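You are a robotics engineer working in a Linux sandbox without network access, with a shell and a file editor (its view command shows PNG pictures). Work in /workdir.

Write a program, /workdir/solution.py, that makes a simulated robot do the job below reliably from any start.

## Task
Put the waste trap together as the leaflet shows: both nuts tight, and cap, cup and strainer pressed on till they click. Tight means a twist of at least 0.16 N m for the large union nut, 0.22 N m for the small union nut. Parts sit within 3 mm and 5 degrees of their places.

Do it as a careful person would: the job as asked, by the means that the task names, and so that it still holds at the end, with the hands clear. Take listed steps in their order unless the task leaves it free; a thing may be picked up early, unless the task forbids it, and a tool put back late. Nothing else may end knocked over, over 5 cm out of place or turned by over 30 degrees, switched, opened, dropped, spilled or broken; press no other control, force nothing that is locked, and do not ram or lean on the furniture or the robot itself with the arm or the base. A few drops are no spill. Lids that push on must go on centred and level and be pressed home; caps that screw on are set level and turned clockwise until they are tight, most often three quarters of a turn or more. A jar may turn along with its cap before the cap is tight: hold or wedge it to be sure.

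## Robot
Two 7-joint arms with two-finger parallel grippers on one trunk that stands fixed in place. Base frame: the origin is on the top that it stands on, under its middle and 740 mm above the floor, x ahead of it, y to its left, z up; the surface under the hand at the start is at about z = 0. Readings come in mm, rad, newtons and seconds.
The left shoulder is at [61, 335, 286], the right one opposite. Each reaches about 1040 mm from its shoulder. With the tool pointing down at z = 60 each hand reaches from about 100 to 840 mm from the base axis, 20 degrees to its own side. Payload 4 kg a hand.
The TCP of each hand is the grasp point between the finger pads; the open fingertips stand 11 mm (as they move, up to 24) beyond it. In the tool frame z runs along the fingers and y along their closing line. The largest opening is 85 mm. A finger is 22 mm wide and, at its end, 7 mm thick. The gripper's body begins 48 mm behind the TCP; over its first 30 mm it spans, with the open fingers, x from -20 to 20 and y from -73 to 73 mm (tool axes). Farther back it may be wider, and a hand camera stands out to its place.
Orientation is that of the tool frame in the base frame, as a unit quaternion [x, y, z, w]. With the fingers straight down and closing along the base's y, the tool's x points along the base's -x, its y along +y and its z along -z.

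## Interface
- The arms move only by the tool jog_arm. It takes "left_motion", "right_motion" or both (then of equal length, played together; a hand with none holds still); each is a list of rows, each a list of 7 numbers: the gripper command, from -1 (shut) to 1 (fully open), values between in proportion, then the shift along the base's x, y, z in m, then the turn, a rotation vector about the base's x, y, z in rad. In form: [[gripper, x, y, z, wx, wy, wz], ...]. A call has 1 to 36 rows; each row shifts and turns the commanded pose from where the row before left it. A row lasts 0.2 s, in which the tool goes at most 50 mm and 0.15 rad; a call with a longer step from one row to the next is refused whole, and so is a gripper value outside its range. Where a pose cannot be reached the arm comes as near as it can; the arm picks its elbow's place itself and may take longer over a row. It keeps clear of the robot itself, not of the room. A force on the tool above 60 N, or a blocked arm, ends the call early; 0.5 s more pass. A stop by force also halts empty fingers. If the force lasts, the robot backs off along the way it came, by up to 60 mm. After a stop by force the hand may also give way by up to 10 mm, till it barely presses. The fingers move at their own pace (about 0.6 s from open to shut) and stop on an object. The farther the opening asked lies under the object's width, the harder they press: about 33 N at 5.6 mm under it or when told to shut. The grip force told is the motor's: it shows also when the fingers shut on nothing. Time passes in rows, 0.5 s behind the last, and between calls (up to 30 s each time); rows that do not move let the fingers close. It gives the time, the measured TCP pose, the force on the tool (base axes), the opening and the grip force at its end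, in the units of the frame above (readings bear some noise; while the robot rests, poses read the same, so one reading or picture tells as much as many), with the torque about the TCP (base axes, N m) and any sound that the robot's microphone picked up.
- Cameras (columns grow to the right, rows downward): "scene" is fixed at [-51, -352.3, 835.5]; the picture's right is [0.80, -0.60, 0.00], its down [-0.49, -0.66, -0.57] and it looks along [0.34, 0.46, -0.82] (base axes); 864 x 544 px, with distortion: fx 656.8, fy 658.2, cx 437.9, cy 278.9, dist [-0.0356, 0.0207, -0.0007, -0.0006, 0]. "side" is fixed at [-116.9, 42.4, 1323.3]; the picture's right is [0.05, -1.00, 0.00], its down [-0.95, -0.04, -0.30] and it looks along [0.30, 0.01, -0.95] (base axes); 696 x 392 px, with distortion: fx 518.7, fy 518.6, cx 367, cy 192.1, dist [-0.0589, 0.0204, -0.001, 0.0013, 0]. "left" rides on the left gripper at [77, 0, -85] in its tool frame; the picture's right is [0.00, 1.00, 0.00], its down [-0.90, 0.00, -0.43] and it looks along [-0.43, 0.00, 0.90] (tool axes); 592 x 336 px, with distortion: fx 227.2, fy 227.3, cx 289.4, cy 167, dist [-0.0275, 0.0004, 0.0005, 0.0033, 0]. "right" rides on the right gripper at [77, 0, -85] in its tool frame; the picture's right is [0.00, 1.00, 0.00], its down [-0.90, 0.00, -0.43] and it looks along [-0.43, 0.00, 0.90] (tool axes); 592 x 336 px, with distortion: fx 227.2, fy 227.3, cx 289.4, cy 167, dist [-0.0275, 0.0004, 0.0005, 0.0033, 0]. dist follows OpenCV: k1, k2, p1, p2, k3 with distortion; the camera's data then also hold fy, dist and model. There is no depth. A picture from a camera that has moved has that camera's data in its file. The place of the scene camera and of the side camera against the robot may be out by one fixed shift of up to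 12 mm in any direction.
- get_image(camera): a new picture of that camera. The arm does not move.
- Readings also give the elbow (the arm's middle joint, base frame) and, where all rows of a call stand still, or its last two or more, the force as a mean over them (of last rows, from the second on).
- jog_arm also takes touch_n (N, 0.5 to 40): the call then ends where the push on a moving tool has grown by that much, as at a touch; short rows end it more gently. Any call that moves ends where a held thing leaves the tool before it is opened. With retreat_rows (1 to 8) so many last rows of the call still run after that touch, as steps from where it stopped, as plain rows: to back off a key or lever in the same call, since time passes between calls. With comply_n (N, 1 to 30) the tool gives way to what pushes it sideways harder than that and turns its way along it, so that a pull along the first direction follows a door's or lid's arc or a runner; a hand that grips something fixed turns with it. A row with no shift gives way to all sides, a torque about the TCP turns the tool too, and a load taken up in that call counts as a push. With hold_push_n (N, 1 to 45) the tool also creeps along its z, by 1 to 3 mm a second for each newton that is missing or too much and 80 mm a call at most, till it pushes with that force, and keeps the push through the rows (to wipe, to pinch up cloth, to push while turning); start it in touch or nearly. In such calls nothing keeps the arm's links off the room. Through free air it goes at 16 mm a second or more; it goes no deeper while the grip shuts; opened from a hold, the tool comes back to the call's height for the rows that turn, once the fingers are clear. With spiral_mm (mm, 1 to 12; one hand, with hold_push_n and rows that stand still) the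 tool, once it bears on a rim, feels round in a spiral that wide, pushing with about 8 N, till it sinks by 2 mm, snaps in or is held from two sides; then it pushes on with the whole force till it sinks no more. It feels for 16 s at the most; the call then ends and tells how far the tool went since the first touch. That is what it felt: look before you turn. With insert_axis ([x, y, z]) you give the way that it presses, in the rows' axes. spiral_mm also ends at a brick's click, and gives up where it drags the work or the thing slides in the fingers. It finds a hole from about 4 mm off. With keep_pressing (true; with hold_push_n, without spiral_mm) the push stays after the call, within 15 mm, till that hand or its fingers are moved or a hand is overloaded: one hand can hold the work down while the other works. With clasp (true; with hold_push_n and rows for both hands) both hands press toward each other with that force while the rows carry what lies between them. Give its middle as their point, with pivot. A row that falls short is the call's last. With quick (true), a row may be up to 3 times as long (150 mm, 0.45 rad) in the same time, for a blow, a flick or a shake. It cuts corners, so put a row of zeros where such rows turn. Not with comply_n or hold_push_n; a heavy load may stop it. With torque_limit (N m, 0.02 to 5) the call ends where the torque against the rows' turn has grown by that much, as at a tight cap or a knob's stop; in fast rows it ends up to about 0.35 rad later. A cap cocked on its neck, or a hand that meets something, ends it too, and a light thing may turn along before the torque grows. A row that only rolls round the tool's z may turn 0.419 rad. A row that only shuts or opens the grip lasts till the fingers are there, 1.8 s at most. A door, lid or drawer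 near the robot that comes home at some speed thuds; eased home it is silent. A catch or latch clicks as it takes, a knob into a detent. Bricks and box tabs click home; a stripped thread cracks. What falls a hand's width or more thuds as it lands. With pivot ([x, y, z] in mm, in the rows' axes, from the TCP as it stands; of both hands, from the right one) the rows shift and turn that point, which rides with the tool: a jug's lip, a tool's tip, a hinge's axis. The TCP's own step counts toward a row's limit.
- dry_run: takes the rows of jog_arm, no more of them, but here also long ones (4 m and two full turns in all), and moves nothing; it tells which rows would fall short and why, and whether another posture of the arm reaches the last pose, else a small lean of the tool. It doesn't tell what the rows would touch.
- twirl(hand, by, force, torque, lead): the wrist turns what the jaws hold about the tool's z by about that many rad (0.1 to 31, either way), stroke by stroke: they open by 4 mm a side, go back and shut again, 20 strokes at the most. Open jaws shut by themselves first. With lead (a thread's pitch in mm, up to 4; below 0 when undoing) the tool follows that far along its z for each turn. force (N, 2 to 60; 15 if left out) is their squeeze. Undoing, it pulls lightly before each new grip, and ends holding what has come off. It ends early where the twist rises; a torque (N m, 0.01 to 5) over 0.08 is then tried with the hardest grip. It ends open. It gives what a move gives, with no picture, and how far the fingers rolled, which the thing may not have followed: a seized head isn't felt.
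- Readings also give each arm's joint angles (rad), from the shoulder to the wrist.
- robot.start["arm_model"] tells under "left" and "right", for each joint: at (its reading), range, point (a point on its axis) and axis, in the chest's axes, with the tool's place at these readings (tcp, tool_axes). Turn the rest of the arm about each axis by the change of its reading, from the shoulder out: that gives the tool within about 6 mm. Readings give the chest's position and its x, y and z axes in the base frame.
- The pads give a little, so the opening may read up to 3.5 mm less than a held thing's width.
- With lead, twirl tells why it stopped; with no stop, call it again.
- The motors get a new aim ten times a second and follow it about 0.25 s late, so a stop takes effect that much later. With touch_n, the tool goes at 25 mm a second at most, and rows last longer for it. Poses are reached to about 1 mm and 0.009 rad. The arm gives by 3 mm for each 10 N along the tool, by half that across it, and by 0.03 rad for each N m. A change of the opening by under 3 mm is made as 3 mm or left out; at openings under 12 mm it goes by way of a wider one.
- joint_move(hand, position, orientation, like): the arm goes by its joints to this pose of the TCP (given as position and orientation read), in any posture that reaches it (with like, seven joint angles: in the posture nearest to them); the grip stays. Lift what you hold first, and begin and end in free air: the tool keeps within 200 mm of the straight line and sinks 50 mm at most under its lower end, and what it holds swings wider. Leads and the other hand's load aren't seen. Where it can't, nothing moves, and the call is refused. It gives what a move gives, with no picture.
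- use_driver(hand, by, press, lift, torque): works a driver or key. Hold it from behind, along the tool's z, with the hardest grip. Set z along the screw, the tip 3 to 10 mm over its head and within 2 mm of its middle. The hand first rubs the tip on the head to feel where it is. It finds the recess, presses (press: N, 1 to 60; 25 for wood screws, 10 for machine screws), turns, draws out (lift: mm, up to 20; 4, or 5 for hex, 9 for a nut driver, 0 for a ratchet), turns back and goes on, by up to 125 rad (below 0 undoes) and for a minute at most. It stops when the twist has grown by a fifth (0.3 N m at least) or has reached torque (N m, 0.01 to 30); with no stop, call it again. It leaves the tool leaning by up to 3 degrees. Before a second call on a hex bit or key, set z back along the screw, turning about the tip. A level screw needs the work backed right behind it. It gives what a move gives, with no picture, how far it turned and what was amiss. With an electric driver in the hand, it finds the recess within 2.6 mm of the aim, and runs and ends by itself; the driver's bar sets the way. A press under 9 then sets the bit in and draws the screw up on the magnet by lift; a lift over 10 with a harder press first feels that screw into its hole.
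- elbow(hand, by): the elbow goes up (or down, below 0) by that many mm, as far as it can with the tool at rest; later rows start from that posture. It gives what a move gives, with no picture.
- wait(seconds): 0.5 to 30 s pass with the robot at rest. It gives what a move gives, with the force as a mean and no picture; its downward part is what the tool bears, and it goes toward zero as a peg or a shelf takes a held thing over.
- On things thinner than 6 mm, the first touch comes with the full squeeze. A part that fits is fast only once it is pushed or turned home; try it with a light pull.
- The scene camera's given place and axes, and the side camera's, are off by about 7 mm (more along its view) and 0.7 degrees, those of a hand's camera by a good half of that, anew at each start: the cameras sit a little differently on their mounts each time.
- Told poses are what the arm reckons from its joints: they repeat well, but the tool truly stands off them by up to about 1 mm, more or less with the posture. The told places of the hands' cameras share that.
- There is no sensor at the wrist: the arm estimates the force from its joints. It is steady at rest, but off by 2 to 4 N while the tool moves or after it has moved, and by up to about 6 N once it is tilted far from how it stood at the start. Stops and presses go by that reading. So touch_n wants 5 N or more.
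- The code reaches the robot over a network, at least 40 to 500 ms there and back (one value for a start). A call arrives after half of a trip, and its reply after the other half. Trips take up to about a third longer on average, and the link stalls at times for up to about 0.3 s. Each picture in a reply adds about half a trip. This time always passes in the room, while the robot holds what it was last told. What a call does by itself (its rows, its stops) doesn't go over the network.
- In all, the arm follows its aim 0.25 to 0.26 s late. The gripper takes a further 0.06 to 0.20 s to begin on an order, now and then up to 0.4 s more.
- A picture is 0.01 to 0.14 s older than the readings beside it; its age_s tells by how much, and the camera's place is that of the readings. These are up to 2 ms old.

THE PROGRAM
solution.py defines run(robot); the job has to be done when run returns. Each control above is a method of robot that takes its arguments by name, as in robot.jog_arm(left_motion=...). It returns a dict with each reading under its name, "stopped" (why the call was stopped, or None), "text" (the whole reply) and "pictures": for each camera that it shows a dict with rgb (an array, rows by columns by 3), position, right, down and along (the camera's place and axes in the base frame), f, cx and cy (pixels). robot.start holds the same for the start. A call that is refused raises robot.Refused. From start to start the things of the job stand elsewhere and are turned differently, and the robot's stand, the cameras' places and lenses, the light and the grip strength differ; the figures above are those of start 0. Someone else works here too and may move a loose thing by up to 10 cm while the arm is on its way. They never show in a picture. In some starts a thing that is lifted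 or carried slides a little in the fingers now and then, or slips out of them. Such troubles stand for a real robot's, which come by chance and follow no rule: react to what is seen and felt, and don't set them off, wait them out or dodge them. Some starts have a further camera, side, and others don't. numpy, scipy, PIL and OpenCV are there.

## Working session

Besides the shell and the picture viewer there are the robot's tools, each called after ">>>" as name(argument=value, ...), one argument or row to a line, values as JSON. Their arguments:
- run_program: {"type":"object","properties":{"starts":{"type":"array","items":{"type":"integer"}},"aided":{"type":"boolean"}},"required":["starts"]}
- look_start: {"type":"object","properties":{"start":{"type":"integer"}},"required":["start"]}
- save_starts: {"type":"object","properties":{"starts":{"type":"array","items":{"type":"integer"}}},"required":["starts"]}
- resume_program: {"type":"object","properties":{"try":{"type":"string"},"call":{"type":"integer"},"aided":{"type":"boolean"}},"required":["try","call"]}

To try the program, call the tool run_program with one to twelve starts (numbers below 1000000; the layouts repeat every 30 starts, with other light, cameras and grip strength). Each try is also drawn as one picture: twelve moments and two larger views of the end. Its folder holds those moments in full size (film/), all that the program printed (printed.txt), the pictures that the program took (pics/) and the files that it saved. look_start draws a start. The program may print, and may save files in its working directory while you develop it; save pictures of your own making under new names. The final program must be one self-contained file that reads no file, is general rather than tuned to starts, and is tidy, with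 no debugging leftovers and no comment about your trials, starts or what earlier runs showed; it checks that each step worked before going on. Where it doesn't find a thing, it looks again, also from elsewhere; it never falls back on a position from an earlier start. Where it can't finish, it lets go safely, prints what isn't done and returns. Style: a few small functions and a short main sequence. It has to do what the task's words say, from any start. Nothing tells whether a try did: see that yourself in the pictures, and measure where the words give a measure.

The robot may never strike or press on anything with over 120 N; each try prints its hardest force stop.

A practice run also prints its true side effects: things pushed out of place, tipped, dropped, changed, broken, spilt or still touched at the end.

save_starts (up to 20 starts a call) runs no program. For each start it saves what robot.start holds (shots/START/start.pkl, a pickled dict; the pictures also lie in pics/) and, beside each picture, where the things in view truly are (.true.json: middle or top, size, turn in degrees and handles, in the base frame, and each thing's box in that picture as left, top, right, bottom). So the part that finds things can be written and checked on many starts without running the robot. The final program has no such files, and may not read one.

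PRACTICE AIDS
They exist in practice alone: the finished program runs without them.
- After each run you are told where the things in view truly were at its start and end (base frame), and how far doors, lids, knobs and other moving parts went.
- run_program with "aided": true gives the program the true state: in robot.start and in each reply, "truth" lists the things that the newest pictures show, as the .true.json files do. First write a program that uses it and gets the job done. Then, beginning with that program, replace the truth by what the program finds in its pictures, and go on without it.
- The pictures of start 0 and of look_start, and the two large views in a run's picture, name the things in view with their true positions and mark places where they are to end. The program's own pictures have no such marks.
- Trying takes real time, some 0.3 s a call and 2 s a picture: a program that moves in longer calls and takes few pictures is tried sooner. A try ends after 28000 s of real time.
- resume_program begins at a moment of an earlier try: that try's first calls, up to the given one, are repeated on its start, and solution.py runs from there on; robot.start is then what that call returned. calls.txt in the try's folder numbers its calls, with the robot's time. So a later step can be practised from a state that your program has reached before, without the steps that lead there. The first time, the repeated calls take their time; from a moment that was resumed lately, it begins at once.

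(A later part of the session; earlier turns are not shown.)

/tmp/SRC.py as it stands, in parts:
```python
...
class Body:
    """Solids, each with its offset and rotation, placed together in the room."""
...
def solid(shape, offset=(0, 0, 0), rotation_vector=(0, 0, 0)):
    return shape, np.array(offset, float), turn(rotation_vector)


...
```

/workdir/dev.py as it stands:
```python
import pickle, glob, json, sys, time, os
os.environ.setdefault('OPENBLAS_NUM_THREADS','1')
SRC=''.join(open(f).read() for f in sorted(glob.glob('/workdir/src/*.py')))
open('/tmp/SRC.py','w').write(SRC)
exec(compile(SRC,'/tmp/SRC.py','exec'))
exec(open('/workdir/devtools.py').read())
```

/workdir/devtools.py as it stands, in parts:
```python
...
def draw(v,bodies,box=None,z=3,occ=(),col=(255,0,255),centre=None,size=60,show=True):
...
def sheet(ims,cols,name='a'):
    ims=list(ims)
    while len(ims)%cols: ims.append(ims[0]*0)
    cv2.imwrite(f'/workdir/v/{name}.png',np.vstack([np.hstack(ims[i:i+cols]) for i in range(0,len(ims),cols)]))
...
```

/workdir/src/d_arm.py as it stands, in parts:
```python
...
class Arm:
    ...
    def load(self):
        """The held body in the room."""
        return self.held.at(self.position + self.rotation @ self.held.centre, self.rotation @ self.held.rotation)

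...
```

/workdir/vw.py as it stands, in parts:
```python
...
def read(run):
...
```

```bash
cd /workdir; ./lg 040_start60 590 636 200 | grep -v "refine v" | head -40; cat vw.py; python vw.py 040_start60 64 65 66 80
```

```text
 591.8 . r [272.7 100.7 133.8] f [ 1.2 1.8 -0.1] w 62.0 0.0 q3 0.2 q7 -1.2 ['fingers rolled: 12.654', 'strokes: 6', 'stopped: the twist at the wrist rose to the torque asked for']
 593.5 . r [271.2 101.5 205.9] f [ 0.5 -0.2 2. ] w 52.0 0.1 q3 0.2 q7 -1.2 
 593.5 < screw True
 593.5 > inspect snut [call 194]
 595.5 . r [212.2 100.9 172. ] f [-0.3 -0.6 1.5] w 84.8 0.0 q3 0.1 q7 -1.2 
 595.5 view 61 ([273.0, 101.0, 112.0], 0) T[280.9, 1.3, 0. ] 95.0
 601.0 . r [254.8 131.7 172. ] f [-1. 0.1 2.1] w 84.8 0.1 q3 -0.4 q7 0.7 
 601.0 view 62 ([273.0, 101.0, 112.0], 0) T[280.9, 1.3, 0. ] 95.0
 607.8 . r [289.8 71.2 172. ] f [0.3 1.1 0.2] w 84.8 0.1 q3 0.4 q7 -1.9 
 607.8 view 63 ([273.0, 101.0, 112.0], 0) T[280.9, 1.3, 0. ] 95.0
 607.8 > track_trap [call 200]
 607.8 < offset (0.95, 1.16, 0.06)
 607.8 < seated True
 607.8 < install True
 607.8 > install cap [call 200]
 607.8 > advance cap [call 200]
 607.8 < offset (273.51, -143.00, 0.00)
 607.8 < engaged False
 607.8 > pick_up cap [call 200]
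 607.8 < plan_grasp G(left [ 250.9 -171.6 38.2] slant 0 open 42 [-1.21 0.84 1.49 -0. 0.81 1.67])
 615.2 . r [ 309.1 -540.2 339.8] f [-0.1 0.1 0.2] w 84.8 0.1 q3 -0.0 q7 1.6 
 619.6 . l [451.2 50.5 350.4] f [0.4 1.1 1.2] w 85.2 0.0 q3 1.5 q7 0.9 ['left hand out of reach, approached as far as the arm can: row 16 (row 16: joint 1 at its end (1 is at the shoulder); short by 4
 619.6 view 64 ([251.0, -172.0, 17.0], 0) T[280.9, 1.3, 0. ] 95.0
 621.5 . l [450.1 48.7 351.3] f [ 0.1 -0.6 0.2] w 85.2 0.0 q3 1.6 q7 1.0 ['left hand out of reach, approached as far as the arm can: row 1 (row 1: joint 1 at its end (1 is at the shoulder); short by 7
 621.5 view 65 ([251.0, -172.0, 17.0], 0) T[280.9, 1.3, 0. ] 95.0
 621.5 > confirm cap [call 205]
 621.5 < agreement 0
 621.5 ! confirm it is no longer where it was seen
 621.5 ! pick_up it is no longer where it was seen
 621.5 ! advance it is no longer where it was seen
 621.5 > recover cap [call 205]
 623.6 . l [450.1 48.8 351.4] f [ 0.1 -0.5 0.2] w 85.2 0.1 q3 1.6 q7 1.0 
 624.7 . l [451.3 49.5 359.7] f [ 0. -1.2 -2.2] w 85.2 0.0 q3 1.6 q7 1.0 ['left hand out of reach, approached as far as the arm can: row 1 (row 1: joint 1 at its end (1 is at the shoulder); short by 7
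 624.7 > search [ 250.9 -171.6 17. ] [call 207]
 625.8 . l [452.5 49. 360.4] f [-0.3 -1. -2. ] w 85.2 0.1 q3 1.6 q7 1.0 ['left hand out of reach, approached as far as the arm can: row 1 (row 1: joint 1 at its end (1 is at the shoulder); short by 14
 625.8 view 66 ([251.0, -172.0, 17.0], 0) T[280.9, 1.3, 0. ] 95.0
 627.6 . l [452.1 47.5 359.9] f [ 0. -0.7 -1.4] w 85.2 0.0 q3 1.7 q7 1.0 ['left hand out of reach, approached as far as the arm can: row 1 (row 1: joint 1 at its end (1 is at the shoulder); short by 9
 627.6 view 67 ([251.0, -172.0, 17.0], 0) T[280.9, 1.3, 0. ] 95.0
 629.4 . l [451.6 46.5 361. ] f [ 0. 0. -2.6] w 85.2 0.0 q3 1.7 q7 1.0 ['left hand out of reach, approached as far as the arm can: row 1 (row 1: joint 1 at its end (1 is at the shoulder); short by 14.
 629.4 view 68 ([251.0, -172.0, 17.0], 0) T[280.9, 1.3, 0. ] 95.0
from dev import *
def read(run):
    f=open(f'/workdir/runs/{run}/views.pkl','rb'); V={}; F=[]; M={'left':np.zeros(6),'right':np.zeros(6)}
    while True:
        try: x=pickle.load(f)
        except Exception: break
        if x[0]=='fit': F.append(x[1:]); continue
        d=x[1]; V[d['n']]=d; M[d['side']][:]=d['mount']
    class L(dict):
        def __missing__(s,n):
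            d=V[n]; v=View(d['pic'],M[d['side']],Body(gripper(d['w']),d['P'],d['R'])); v.__dict__.update(n=n,tag=d['tag'],part=d['part'],truth=d['truth'],side=d['side'],w=d['w']); return v
    return L(),V,F
if __name__=='__main__':
    L,V,F=read(sys.argv[1]); ims=[]
    for n in map(int,sys.argv[2:]):
        v=L[n]; B=[]
        for ns,st,part,k,c,R,q in F:
            if n in ns and k==1 and part and 'survey' not in st: B=[SHORT[part].model.at(c,R)]
        ims.append(draw(v,B,box=(146,20,300,260),z=1.7)); cv2.putText(ims[-1],str(n),(5,20),0,.7,(0,255,255),2)
    sheet(ims,min(3,len(ims)))
```

View /workdir/v/a.png

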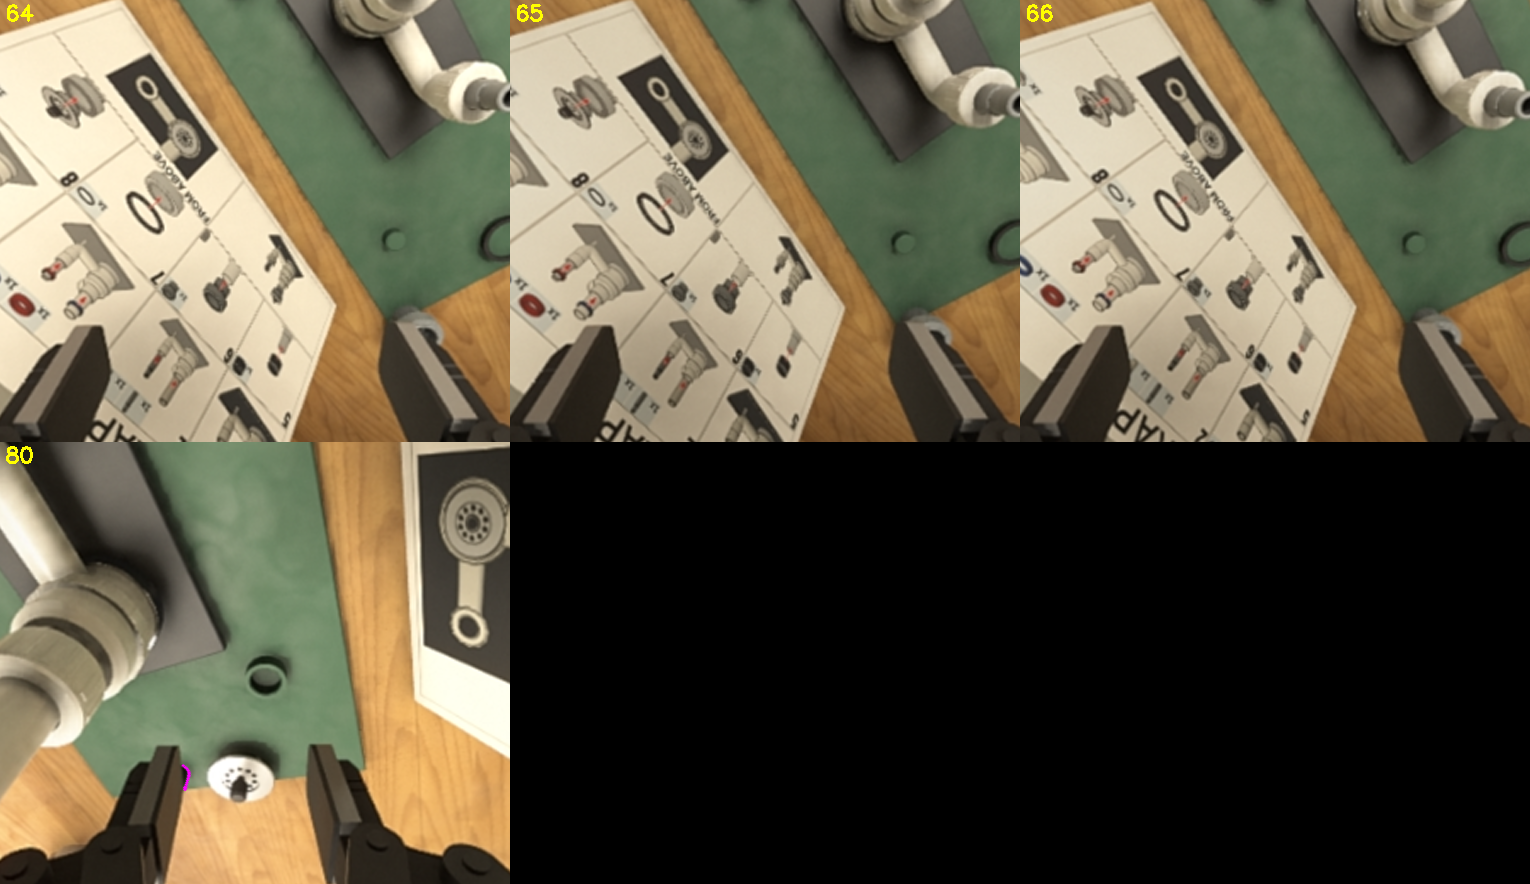

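```bash
cd /workdir; for r in 040_start60 040_start48 040_start47; do echo $r; grep -E " \. l " runs/$r/log.txt | sed 's/f \[.*\] w.* q3/q3/; s/  */ /g' | cut -c1-60 | awk 'NR%4==0' | awk '{printf "%s(%s) ", $1, $(NF-2)}' | cut -c1-1500; echo; done; grep -h "out of reach" runs/04*/log.txt | wc -l; grep -c "out of reach" runs/04*/log.txt runs/039*/log.txt; ./lg 040_start60 380 620 130 | grep " \. l" | tail -12; cat kin.py | head -50
```

```text
040_start60
20.8(0.1) 37.9(0.4) 57.7(0.9) 243.3(0.6) 255.4(-0.2) 262.3(-0.2) 269.4(-0.2) 279.5(-0.4) 291.5(-0.1) 621.5(['left) 627.6(['left) 635.3(['left) 664.5(['left) 679.3(['left) 693.8(1.6) 700.5(['left) 707.2(['left) 730.0(['left) 734.5(1.6) 753.4(0.8) 770.2(2.3) 

040_start48
18.1(0.1) 32.5(0.6) 48.0(-0.2) 217.4(-0.6) 224.8(-0.8) 230.9(["stopped) 239.6(-0.7) 250.2(-0.3) 265.3(-0.1) 274.1(-0.4) 280.5(-0.3) 286.3(-0.4) 296.0(-0.4) 310.8(-0.2) 326.5(-1.1) 333.5(-1.5) 342.0(-1.5) 411.5(-0.4) 426.2(-1.0) 438.1(-0.4) 448.3(["stopped) 455.4(-0.3) 523.3(-0.3) 545.6(-1.6) 557.5(-1.1) 571.9(-0.4) 579.6(-0.4) 588.0(-0.4) 593.0(["stopped) 599.1(-0.5) 618.6(0.2) 628.3(0.2) 636.5(["stopped) 642.2(["stopped) 648.2(-0.1) 

040_start47
29.2(0.2) 44.8(0.5) 62.7(0.6) 237.9(0.3) 250.9(-0.4) 258.2(-0.5) 265.5(-0.5) 272.4(-0.3) 279.5(-0.3) 294.1(-0.4) 303.9(-0.3) 313.4(0.3) 328.6(-0.3) 338.0(0.3) 353.1(-0.4) 362.4(0.2) 377.6(-0.4) 387.1(0.2) 

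34
runs/040_start32/log.txt:0
runs/040_start33/log.txt:0
runs/040_start38/log.txt:0
runs/040_start47/log.txt:0
runs/040_start48/log.txt:0
runs/040_start60/log.txt:34
runs/039_start32/log.txt:0
runs/039_start33/log.txt:0
runs/039_start38/log.txt:0
runs/039_start47/log.txt:0
runs/039_start48/log.txt:0
runs/039_start60/log.txt:0
 619.6 . l [451.2 50.5 350.4] f [0.4 1.1 1.2] w 85.2 0.0 q3 1.5 q7 0.9 ['left hand out of reach, approached as far as the arm can:
import numpy as np, pickle
from scipy.spatial.transform import Rotation as Rot
def fk(m, q, chest=np.array([0,0,286.])):
    R=np.eye(3); t=np.zeros(3); pts=[]; axs=[]
    for a,p,d in zip(np.array(m['axis']),np.array(m['point']),np.array(q)-m['at']):
        pts.append(R@p+t+chest); axs.append(R@a)
        Q=Rot.from_rotvec(a/np.linalg.norm(a)*d).as_matrix()
        t=t+R@(p-Q@p); R=R@Q
    return R@m['tcp']+t+chest, R@np.array(m['tool_axes']).T, np.array(pts), np.array(axs)
if __name__=='__main__':
    d=pickle.load(open('shots/0/start.pkl','rb'))
    np.set_printoptions(precision=3,suppress=True)
    for s in ('left','right'):
        p,R,pts,axs=fk(d['arm_model'][s],np.zeros(7)); print(p,R,pts,axs,sep='\n')
```

```bash
cd /workdir; grep -E " \. l " runs/040_start60/log.txt | sed -n '30,50p' | cut -c1-330; grep -m1 "619.6 . l" runs/040_start60/log.txt; python - <<'E'
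import pickle
d=pickle.load(open('shots/0/start.pkl','rb'))
print(d['arm_model']['left']['range'],d['arm_model']['right']['range'])
E
grep -E " \. l " runs/040_start48/log.txt | sed 's/f \[.*\] w.* q3/q3/; s/  */ /g' | cut -c1-70 | sed -n 58,90p
```

```text
 272.6     . l [276.  133.1 210.5] f [-1.1 -1.  -0.7] w 14.0 0.0 q3 -0.2 q7 2.4 
 275.8     . l [271.9 102.3 215.3] f [ 0.2  0.4 -0.1] w 24.0 0.0 q3 -0.4 q7 1.5 
 279.5     . l [272.4 102.  145.8] f [-1.1  0.1  3.9] w 24.0 0.1 q3 -0.4 q7 1.4 
 282.4     . l [272.4 101.9 145.7] f [-1.6  0.7  8.2] w 24.0 0.9 q3 -0.4 q7 1.4 
 284.1     . l [270.9 103.3 212.4] f [-0.6  0.2 -1. ] w 24.0 0.0 q3 -0.4 q7 1.5 
 286.0     . l [302.6 154.9 177.4] f [ 0.3  0.8 -0.5] w 85.2 0.0 q3 -0.3 q7 1.4 
 291.5     . l [306.  102.5 177.1] f [0.7 0.7 1.8] w 85.2 0.0 q3 -0.1 q7 -0.8 
 295.9     . l [271.9 138.3 178.2] f [-0.3 -0.5 -0.4] w 85.2 0.1 q3 0.1 q7 -2.3 
 302.8     . l [309.8 539.2 340.1] f [ 1.1 -2.9 -1.4] w 85.2 0.1 q3 1.2 q7 0.8 
 619.6     . l [451.2  50.5 350.4] f [0.4 1.1 1.2] w 85.2 0.0 q3 1.5 q7 0.9 ['left hand out of reach, approached as far as the arm can: row 16 (row 16: joint 1 at its end (1 is at the shoulder); short by 41.0 mm and 0.07 rad)']
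 621.5     . l [450.1  48.7 351.3] f [ 0.1 -0.6  0.2] w 85.2 0.0 q3 1.6 q7 1.0 ['left hand out of reach, approached as far as the arm can: row 1 (row 1: joint 1 at its end (1 is at the shoulder); short by 7.0 mm and 0.035 rad)']
 623.6    . l [450.1  48.8 351.4] f [ 0.1 -0.5  0.2] w 85.2 0.1 q3 1.6 q7 1.0 
 624.7    . l [451.3  49.5 359.7] f [ 0.  -1.2 -2.2] w 85.2 0.0 q3 1.6 q7 1.0 ['left hand out of reach, approached as far as the arm can: row 1 (row 1: joint 1 at its end (1 is at the shoulder); short by 7.0 mm and 0.0 rad)']
 625.8     . l [452.5  49.  360.4] f [-0.3 -1.  -2. ] w 85.2 0.1 q3 1.6 q7 1.0 ['left hand out of reach, approached as far as the arm can: row 1 (row 1: joint 1 at its end (1 is at the shoulder); short by 14.0 mm and 0.035 rad)']
 627.6     . l [452.1  47.5 359.9] f [ 0.  -0.7 -1.4] w 85.2 0.0 q3 1.7 q7 1.0 ['left hand out of reach, approached as far as the arm can: row 1 (row 1: joint 1 at its end (1 is at the shoulder); short by 9.0 mm and 0.052 rad)']
 629.4     . l [451.6  46.5 361. ] f [ 0.   0.  -2.6] w 85.2 0.0 q3 1.7 q7 1.0 ['left hand out of reach, approached as far as the arm can: row 1 (row 1: joint 1 at its end (1 is at the shoulder); short by 14.0 mm and 0.052 rad)']
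 631.4     . l [451.3  44.4 361.6] f [-1.2 -0.1 -2.1] w 85.2 0.1 q3 1.5 q7 0.8 ['left hand out of reach, approached as far as the arm can: row 2 (row 2: joint 1 at its end (1 is at the shoulder); short by 13.0 mm and 0.122 rad)']
 633.3     . l [450.2  42.5 361.7] f [-1.2 -0.1 -1.2] w 85.2 0.1 q3 1.7 q7 0.9 ['left hand out of reach, approached as far as the arm can: row 1 (row 1: joint 1 at its end (1 is at the shoulder); short by 13.0 mm and 0.035 rad)']
 635.3     . l [450.1  40.1 362.4] f [-1.4 -0.6 -0.9] w 85.2 0.0 q3 1.7 q7 0.8 ['left hand out of reach, approached as far as the arm can: row 2 (row 2: joint 1 at its end (1 is at the shoulder); short by 11.0 mm and 0.122 rad)']
 660.2    . l [450.   40.1 362.3] f [-1.2 -0.6 -0.8] w 85.2 0.1 q3 1.7 q7 0.8 
 661.3    . l [449.   41.2 373.2] f [-0.6  0.2 -1.8] w 85.2 0.0 q3 1.6 q7 0.8 ['left hand out of reach, approached as far as the arm can: row 1 (row 1: joint 1 at its end (1 is at the shoulder); short by 4.0 mm and 0.0 rad)']
[[-3.05433, 3.05433], [-2.19911, 2.19911], [-3.05433, 3.05433], [0.03491, 2.53073], [-3.05433, 3.05433], [-2.04204, 2.04204], [-3.05433, 3.05433]] [[-3.05433, 3.05433], [-2.19911, 2.19911], [-3.05433, 3.05433], [0.03491, 2.53073], [-3.05433, 3.05433], [-2.04204, 2.04204], [-3.05433, 3.05433]]
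 319.8 . l [240.2 -14.1 91.8] q3 -1.1 q7 -0.4 
 323.1 . l [240.2 19.5 94.2] q3 -1.2 q7 0.1 
 326.5 . l [239.9 20.8 38.2] q3 -1.1 q7 -0.1 
 328.1 . l [240.2 21. 38.4] q3 -1.1 q7 -0.1 
 329.3 . l [240.5 21. 62.9] q3 -1.1 q7 0.0 
 332.2 . l [344.9 173.8 226.6] q3 -1.6 q7 0.3 
 333.5 . l [345.3 173.9 224.3] q3 -1.5 q7 0.3 
 338.2 . l [344.8 173.5 135.5] q3 -1.3 q7 0.1 ["stopped in row 19 (lef
 339.4 . l [344.7 173.6 135.5] q3 -1.3 q7 0.1 
 340.5 . l [344.9 172.3 165.8] q3 -1.4 q7 0.2 
 342.0 . l [345. 173. 203.1] q3 -1.5 q7 0.3 
 345.5 . l [344.8 173.3 134. ] q3 -1.3 q7 0.1 
 401.9 . l [345.6 174.8 128.5] q3 -1.5 q7 2.4 ['fingers rolled: 11.868
 403.4 . l [344.1 173.5 203.6] q3 -1.7 q7 2.6 
 411.5 . l [345. 120.8 203. ] q3 -0.4 q7 -1.6 
 413.5 . l [344.8 112.9 172.6] q3 -0.3 q7 -2.3 
 418.3 . l [375.1 156.5 172.7] q3 -0.7 q7 -0.3 
 422.1 . l [328. 142.4 173.5] q3 -1.1 q7 0.9 
 426.2 . l [285.5 -34.7 91.2] q3 -1.0 q7 0.9 
 430.5 . l [264.9 -81.2 92.4] q3 -0.4 q7 -0.9 
 433.2 . l [234.9 -64.4 95.1] q3 -0.4 q7 -0.9 
 436.4 . l [235.5 -63.7 39.5] q3 -0.4 q7 -1.0 
 438.1 . l [235.2 -64. 39.7] q3 -0.4 q7 -1.0 
 439.4 . l [235.2 -64.1 65. ] q3 -0.4 q7 -1.0 
 442.3 . l [343.4 74.8 227.6] q3 -0.3 q7 -0.8 
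 443.6 . l [344.3 75. 225.6] q3 -0.3 q7 -0.8 
 448.3 . l [344.9 75.5 136.7] q3 -0.3 q7 -0.8 ["stopped in row 19 (lef
 449.4 . l [344.4 74.6 136.9] q3 -0.3 q7 -0.8 
 450.4 . l [346. 74.7 167.4] q3 -0.3 q7 -0.8 
 452.0 . l [343.1 73.6 205.3] q3 -0.3 q7 -0.9 
 455.4 . l [342.9 73.4 136.4] q3 -0.3 q7 -0.9 
 515.1 . l [343. 75.6 131.2] q3 -0.8 q7 1.1 ['fingers rolled: 12.566',
 516.7 . l [342.8 73.9 206.7] q3 -0.9 q7 1.2 
```

```bash
cd /workdir; ./lg 040_start47 205 258 170 | grep -E "solids ([5-9]|1[0-9])|view"; grep -h "solids 7" runs/040_start47/log.txt | head -8 | cut -c1-200;  python - <<'E'
from vw import *
L,V,F=read('040_start47'); ims=[]
for n in (37,38):
    v=L[n]
    f=[x for x in F if x[0]==[n]]
    tr=[x for x in f if x[3]>1][-1]; ring=[x for x in f if x[3]==1][-1]
    T=Body([solid(PIPE.shape,PIPE.seat),solid(HOSE.shape,HOSE.seat),*TRAP.solids],tr[4],tr[5],7)
    ims.append(draw(v,[T,RED.model.at(ring[4],ring[5])],box=(100,0,400,336),z=2))
sheet(ims,2)
E
```

```text
 206.7 view 32 ([340.0, -21.0, 131.0], 0) T[339.2, -22. , 0. ] -89.0
 213.2 view 33 ([340.0, -21.0, 131.0], 0) T[339.2, -22. , 0. ] -89.0
 213.2 refine v[31, 32, 33] solids 8 <[339.8 -21.4 0. ] t0.0> d[0.4 0.4 0. ] rot[ 0. 0. -0.2] q 0.44 
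 228.2 view 34 ([420.0, -370.0, 5.0], 0) T[339.2, -22. , 0. ] -89.0
 237.9 view 35 ([420.0, -370.0, 5.0], 0) T[339.2, -22. , 0. ] -89.0
 244.5 view 36 ([420.0, -370.0, 5.0], 0) T[339.2, -22. , 0. ] -89.0
 254.3 view 37 ([342.0, -121.0, 201.0], 2) T[339.2, -22. , 0. ] -89.0
 254.3 refine v[37] solids 9 <[335.2 -19.3 0. ] t0.0> d[-4.7 2.1 0. ] rot[ 0. 0. -0.2] q 0.49 
 255.8 view 38 ([337.0, -120.0, 202.0], 2) T[339.2, -22. , 0. ] -89.0
 255.8 refine v[38] solids 9 <[332.6 -20. 0. ] t0.0> d[-2.5 -0.6 0. ] rot[0. 0. 0.9] q 0.34 
  55.7    refine v[6, 7, 8, 9] solids 7 <[339.2 -20.4   0. ] t0.0> d[-0.6  5.3  0. ] rot[ 0.   0.  -0.7] q 0.53 [ 1.46  4.59  1.76 -0.32  0.01 -0.19]
  55.7    refine v[6, 7, 8, 9] solids 7 <[339.2 -20.4   0. ] t0.0> d[-0. -0.  0.] rot[0. 0. 0.] q 0.53 [ 1.44  4.64  1.77 -0.31  0.01 -0.19]
 101.7    refine v[16, 17, 18, 19] solids 7 <[339.8 -21.4   0. ] t0.0> d[-0.2 -0.3  0. ] rot[0.  0.  0.8] q 0.49 [ 1.46 -1.12 -0.83 -0.16 -0.07 -0.33]
 101.7    refine v[16, 17, 18, 19] solids 7 <[339.8 -21.4   0. ] t0.0> d[0. 0. 0.] rot[0. 0. 0.] q 0.48 [ 1.45 -1.15 -0.8  -0.17 -0.07 -0.33]
 101.7    refine v[12, 13, 14, 15] solids 7 <[339.5 -21.    0. ] t0.0> d[-0.3  0.4  0. ] rot[0. 0. 0.] q 0.44 
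 148.9       refine v[23] solids 7 <[339.9 -21.4   0. ] t0.0> d[ 0.4 -0.5  0. ] rot[ 0.  0. -0.] q 0.55 
 168.9      refine v[24, 25, 26] solids 7 <[339.7 -21.4   0. ] t0.0> d[-0.2  0.1  0. ] rot[0.  0.  0.1] q 0.42 
```

View /workdir/v/a.png

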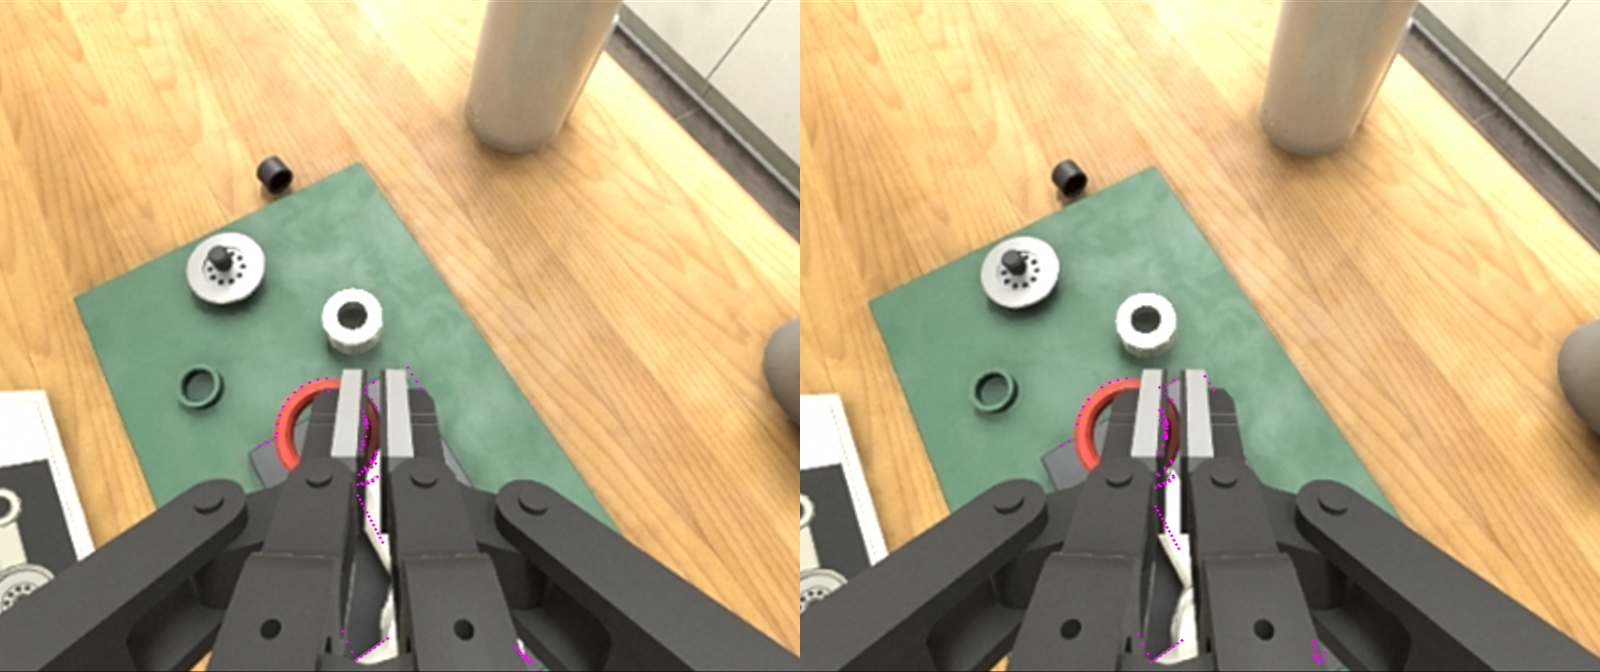

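```bash
cd /workdir; cat > st1.py <<'E'
from vw import *
for run in sys.argv[1:]:
    L,V,F=read(run); print(run); last=None
    tr=[x for x in F if x[3]>=7 and 'track_trap' in x[1]]
    for i,x in enumerate(tr):
        ns,st,part,k,c,R,q=x
        if 'line_up' in st and part:
            seat=SHORT[part].seat*[1,0,0]
            prev=[y for y in tr[:i] if len(y[0])>1][-1]; nxt=[y for y in tr[i:] if len(y[0])>1][:1] or [prev]
            ref=np.mean([y[4]+y[5]@seat for y in (prev,nxt[0])],0); Rt=V[ns[0]]['R']
            print(f'  {part:5s} q{q:.2f} err(tool)',((c+R@seat-ref)@Rt)[:2].round(1),'prev-next',(prev[4]+prev[5]@seat-nxt[0][4]-nxt[0][5]@seat)[:2].round(1))
E
python st1.py 040_start48 040_start60 040_start38 040_start32 040_start33 039_start48 039_start60; python - <<'E'
import json,glob,collections
c=collections.Counter()
for f in glob.glob('/workdir/shots/*/pics/*.true.json'):
    d=json.load(open(f)); d=d if isinstance(d,list) else d.get('things',d)
    for t in d: c[t['name']]+=1
print(c)
E
```

```text
040_start48
  hose  q0.53 err(tool) [0.6 0.1] prev-next [-0.1 -1.1]
  pipe  q0.50 err(tool) [ 0.2 -0.4] prev-next [ 0.1 -0.1]
  red   q0.56 err(tool) [ 0.3 -0.7] prev-next [-0.3  1.3]
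  blue  q0.47 err(tool) [-0.1  0. ] prev-next [ 0.2 -0.3]
  blue  q0.46 err(tool) [-0.3 -0. ] prev-next [ 0.2 -0.3]
  lnut  q0.53 err(tool) [0.4 0.1] prev-next [-0.4 -0.2]
  snut  q0.50 err(tool) [-0.   0.3] prev-next [ 1.8 -0.3]
  cap   q0.50 err(tool) [-1.   0.3] prev-next [-1.3  0.5]
  cap   q0.50 err(tool) [-0.3  0.4] prev-next [-1.3  0.5]
  cup   q0.46 err(tool) [ 0.  -0.4] prev-next [-0.4 -0.5]
040_start60
  hose  q0.47 err(tool) [0.2 0. ] prev-next [-0.2  0.6]
  pipe  q0.48 err(tool) [-0.1 -0.1] prev-next [-0.1  0.1]
  red   q0.59 err(tool) [-0.   1.8] prev-next [-0.1 -1.5]
  red   q0.60 err(tool) [-0.5  0.6] prev-next [-0.1 -1.5]
  blue  q0.55 err(tool) [-0.1  0.4] prev-next [0.1 1.5]
  blue  q0.55 err(tool) [0.1 0.4] prev-next [0.1 1.5]
  lnut  q0.58 err(tool) [ 0.1 -0.5] prev-next [ 0.3 -0.1]
  snut  q0.54 err(tool) [ 0.3 -0.1] prev-next [-0.   0.2]
040_start38
  hose  q0.56 err(tool) [-0.5 -0. ] prev-next [ 0.4 -0.7]
  pipe  q0.54 err(tool) [ 0.4 -0.3] prev-next [-0.2  0. ]
  pipe  q0.54 err(tool) [-0.  -0.6] prev-next [-0.2  0. ]
  red   q0.72 err(tool) [-0.8 -0.6] prev-next [-0.5  0.7]
  blue  q0.55 err(tool) [-0.3 -0.3] prev-next [0.3 0.2]
040_start32
  hose  q0.55 err(tool) [-0.2  0. ] prev-next [-0.1  1.7]
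  pipe  q0.57 err(tool) [ 0.2 -0.3] prev-next [0.3 0. ]
  red   q0.64 err(tool) [-0.9 -1. ] prev-next [-0.1 -0.9]
040_start33
  hose  q0.43 err(tool) [ 1.3 -0.4] prev-next [0.2 1. ]
  hose  q0.55 err(tool) [ 1.7 -0.3] prev-next [0.2 1. ]
  pipe  q0.52 err(tool) [0.4 0.2] prev-next [-0.  -0.4]
039_start48
  hose  q0.53 err(tool) [ 0.7 -0.3] prev-next [-0.2 -1. ]
  pipe  q0.48 err(tool) [ 0.2 -0.1] prev-next [0.2 0.7]
  red   q0.60 err(tool) [-0.8 -2.6] prev-next [-0.1  1. ]
  red   q0.61 err(tool) [-0.8 -4. ] prev-next [-0.1  1. ]
  blue  q0.51 err(tool) [0.1 0.1] prev-next [-0.  0.]
  blue  q0.51 err(tool) [ 0.2 -0.2] prev-next [-0.  0.]
039_start60
  hose  q0.48 err(tool) [ 0.3 -0.2] prev-next [-0.3  0.7]
  pipe  q0.48 err(tool) [-0.2 -0.2] prev-next [-0.3 -0.2]
  red   q0.60 err(tool) [-0.5  0.7] prev-next [-0.  -1.1]
  blue  q0.54 err(tool) [0.1 0.1] prev-next [0.4 1.3]
  blue  q0.56 err(tool) [0.  0.3] prev-next [0.4 1.3]
Counter({'bottle trap': 120, 'tail pipe': 120, 'hose tail': 120, 'large sealing ring': 120, 'small sealing ring': 120, 'sink gasket': 120, 'large union nut': 120, 'small union nut': 120, 'blanking cap': 120, 'waste cup': 120, 'sink strainer': 120, 'waste trap leaflet': 120, 'green work board': 120})
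```

```bash
cd /workdir; python - <<'E'
import json
d=json.load(open('truth0.json')); print(type(d), list(d)[:3] if isinstance(d,dict) else len(d))
x=d['3'] if isinstance(d,dict) else d[3]
print(json.dumps(x)[:1500])
E
head -30 t5.py; cat bench.py | head -30
```

```text
<class 'dict'> ['0', '1', '2']
{"bottle trap": {"name": "bottle trap", "centre": [224.0, 108.0, 59.0], "size": [200.0, 122.0, 105.0], "yaw": -176.0, "tilt": 1, "foot_top_z": [4.0, 114.0], "box": [441, -11, 557, 66]}, "tail pipe": {"name": "tail pipe", "centre": [399.0, 145.0, 51.0], "size": [32.0, 32.0, 85.0], "yaw": -123.0, "tilt": 0, "foot_top_z": [8.0, 93.0], "box": [467, 94, 522, 122]}, "hose tail": {"name": "hose tail", "centre": [463.0, -56.0, 34.0], "size": [21.0, 21.0, 78.0], "yaw": -178.0, "tilt": 46, "foot_top_z": [-1.0, 69.0], "box": [366, 118, 381, 157]}, "large sealing ring": {"name": "large sealing ring", "centre": [251.0, -75.0, 13.0], "size": [41.0, 41.0, 9.0], "yaw": -38.0, "tilt": 0, "foot_top_z": [8.0, 17.0], "box": [364, -3, 391, 27]}, "small sealing ring": {"name": "small sealing ring", "centre": [350.0, -141.0, 13.0], "size": [30.0, 30.0, 9.0], "yaw": -33.0, "tilt": 0, "foot_top_z": [8.0, 17.0], "box": [325, 66, 342, 85]}, "sink gasket": {"name": "sink gasket", "centre": [255.0, 315.0, 19.0], "size": [58.0, 58.0, 5.0], "yaw": -90.0, "tilt": 0, "foot_top_z": [16.0, 21.0], "box": [579, 4, 598, 40]}, "large union nut": {"name": "large union nut", "centre": [215.0, 240.0, 22.0], "size": [53.0, 53.0, 27.0], "yaw": -90.0, "tilt": 0, "foot_top_z": [8.0, 35.0], "box": [548, -7, 593, 13]}, "small union nut": {"name": "small union nut", "centre": [159.0, -120.0, 20.0], "size": [42.0, 42.0, 27.0], "yaw": 106.0, "tilt": 21, "foot_top_z": [-2.0, 42.0]}, "blanking cap": {"name": "blanking cap",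 "ce
from dev import *
ims=[]
def ortho(views,frame,z,box,s=1.6):
    xs=np.arange(box[0],box[1],1/s); ys=np.arange(box[2],box[3],1/s)
    P=frame.point(np.c_[lattice(xs[::-1],ys[::-1]),np.full(len(xs)*len(ys),z)]); A=[]
    for v in views:
        u=v.project(P); c=lookup(v.smooth,u[:,0],u[:,1]); ok=lookup(v.clear_of([tr]),u[:,0],u[:,1],cv2.BORDER_CONSTANT)>0.9
        c[~ok]=np.nan; A.append(c)
    im=np.nan_to_num(np.nanmedian(A,0)).reshape(len(xs),len(ys),3)[:,:,::-1]; im=np.clip(im*1.3,0,255).astype(np.uint8).copy()
    for x in range(-1000,1000,50):
        cv2.putText(im,str(x),(2,int((box[1]-x)*s)),0,.4,(255,255,0)); cv2.putText(im,str(x),(int((box[3]-x)*s),12),0,.4,(255,255,0))
        for y in range(-1000,1000,50): cv2.circle(im,(int((box[3]-y)*s),int((box[1]-x)*s)),1,(255,255,0),-1)
    return im
import warnings; warnings.simplefilter('ignore')
views,T,(tr,bo,le)=scene('023_start17')
if bo.rotation[0,0]<0: bo=bo.moved([0,0,0],np.pi*Z)
a=ortho(views,bo,22,(-140,140,-290,290),2)
for name,shape,g in (('peg',rod(11,16),(58,160,16)),('cup',tube(11,15,14),(58,-160,15)),('ped',rod(27,8),(-40,235,12))):
    b=Body([solid(shape)],bo.point(g)); vs=best_views(views,b.centre,[tr,le],6)
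    r,q=refine(vs,b,np.eye(6)[:3],[8,8,2],[tr,le,bo]); print(name,(r.centre-bo.centre)@bo.rotation,q)
    ims+=[draw(v,[r],centre=r.centre,size=32,z=3) for v in vs[:2]]
b=ortho(views,Body([solid(rod(1,1))]),30,(-100,230,-580,580),1)
cv2.imwrite('v/a.png',np.vstack([a,b,np.pad(np.hstack(ims),((0,0),(0,8),(0,0)))]))
from vw import *
def survey_of(run):
    L,V,F=read(run); ns=[n for n in V if V[n]['part'] is None]; views=[L[n] for n in ns]
    d=pickle.load(open(f'/workdir/runs/{run}/state_hose.pkl','rb')); tr=TRAP.at(*d['trap']); bo,le=[B.at(*x) for B,x in zip((BOARD,LEAFLET),d['props'])]
    for v in views: v.mount=d['mounts'][v.side=='right']
    T={}; [T.update(v.truth) for v in views]
    if not T:
        T=json.load(open('/workdir/truth0.json'))[str(int(run.split('start')[1])%30)]
    return views,T,tr,bo,le
if __name__=='__main__':
  _c=candidates_for
  for run in sys.argv[1:]:
    views,T,tr,bo,le=survey_of(run); t=time.time(); C={}
    def candidates_for(part,*a):
        r=list(_c(part,*a)); C[part]=C.get(part,[])+r; return r
    find_parts.__globals__['candidates_for']=candidates_for
    F=find_parts(views,PARTS,*TABLE,[tr,le],[tr,bo,le]); out=[]
    for p in PARTS:
        t_=T.get(p.name)
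        if not t_: continue
        ok=lambda b: norm(b.centre-t_['centre'])<3.5 and min(abs(tiltof(b)-t_['tilt']),abs(180-tiltof(b)-t_['tilt']) if p.reversible else 99)<8
        good=max([s for s,_,b in C[p] if ok(b)]+[0]); bad=max([s for s,_,b in C[p] if not ok(b)]+[0])
        flag='' if p in F and ok(F[p]) else '!!MISS' if p not in F else f'!!WRONG{(F[p].centre-t_["centre"]).round()} {tiltof(F[p])}/{t_["tilt"]}'
        out.append(f'{NAME[p]} {good:.2f}/{bad:.2f}{flag}'.replace('0.','.'))
    print(run,round(time.time()-t),' '.join(out),flush=True)
```

```bash
cd /workdir; python - <<'E'
from vw import *
L,V,F=read('040_start48'); ims=[]
G=GASKET.at((304.4,364.1,18.5))
for n in (81,82,83): ims.append(draw(L[n],[],centre=G.centre,size=55,z=4.5))
for n in (78,79,80): ims.append(draw(L[n],[],centre=(345,175,190),size=75,z=3.3))
sheet([i[:495,:495] for i in ims],3)
E
./lgp 040_start48 gasket 400 150 | grep -B2 -E "w 0\.[0-9] 3" | cut -c1-90
```

```text
 686.1 . r [297.8 340.8 98. ] f [ 0. -0.3 -1.8] w 25.2 0.0 
 689.2 . r [297.9 340.4 42.9] f [-0.4 -0.8 -0.9] w 25.2 0.0 
 690.4 . r [297.8 340.7 43.8] f [1.9 2. 0.3] w 0.0 33.3 
--
 740.0 < agreement 0.46
 743.4 . r [297.5 340.8 42.3] f [-1.6 -0.1 -0.4] w 24.8 0.0 
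 744.6 . r [297.7 341. 43.5] f [-0.1 2.1 -1.2] w 0.0 33.6 
--
 794.2 < agreement 0.50
 797.7 . r [297.7 339.2 41.1] f [ 0.8 -0.1 -2.4] w 24.8 0.0 
 799.1 . r [297.8 340.2 43.8] f [-1.7 -0.4 0.6] w 0.0 33.8 
--
 849.0 < agreement 0.47
 852.5 . r [300.4 338.7 42.5] f [-0.1 -0.9 -2.2] w 24.4 0.0 
 853.6 . r [300.1 338.8 43.2] f [-0.1 0. -1.6] w 0.0 34.7 
--
 903.0 < agreement 0.45
 906.2 . r [297.7 332.8 43.8] f [-0.5 1.7 0.3] w 25.5 0.0 
 907.3 . r [297.8 333. 43.1] f [-0.9 1.1 -1.6] w 0.0 35.3 
```

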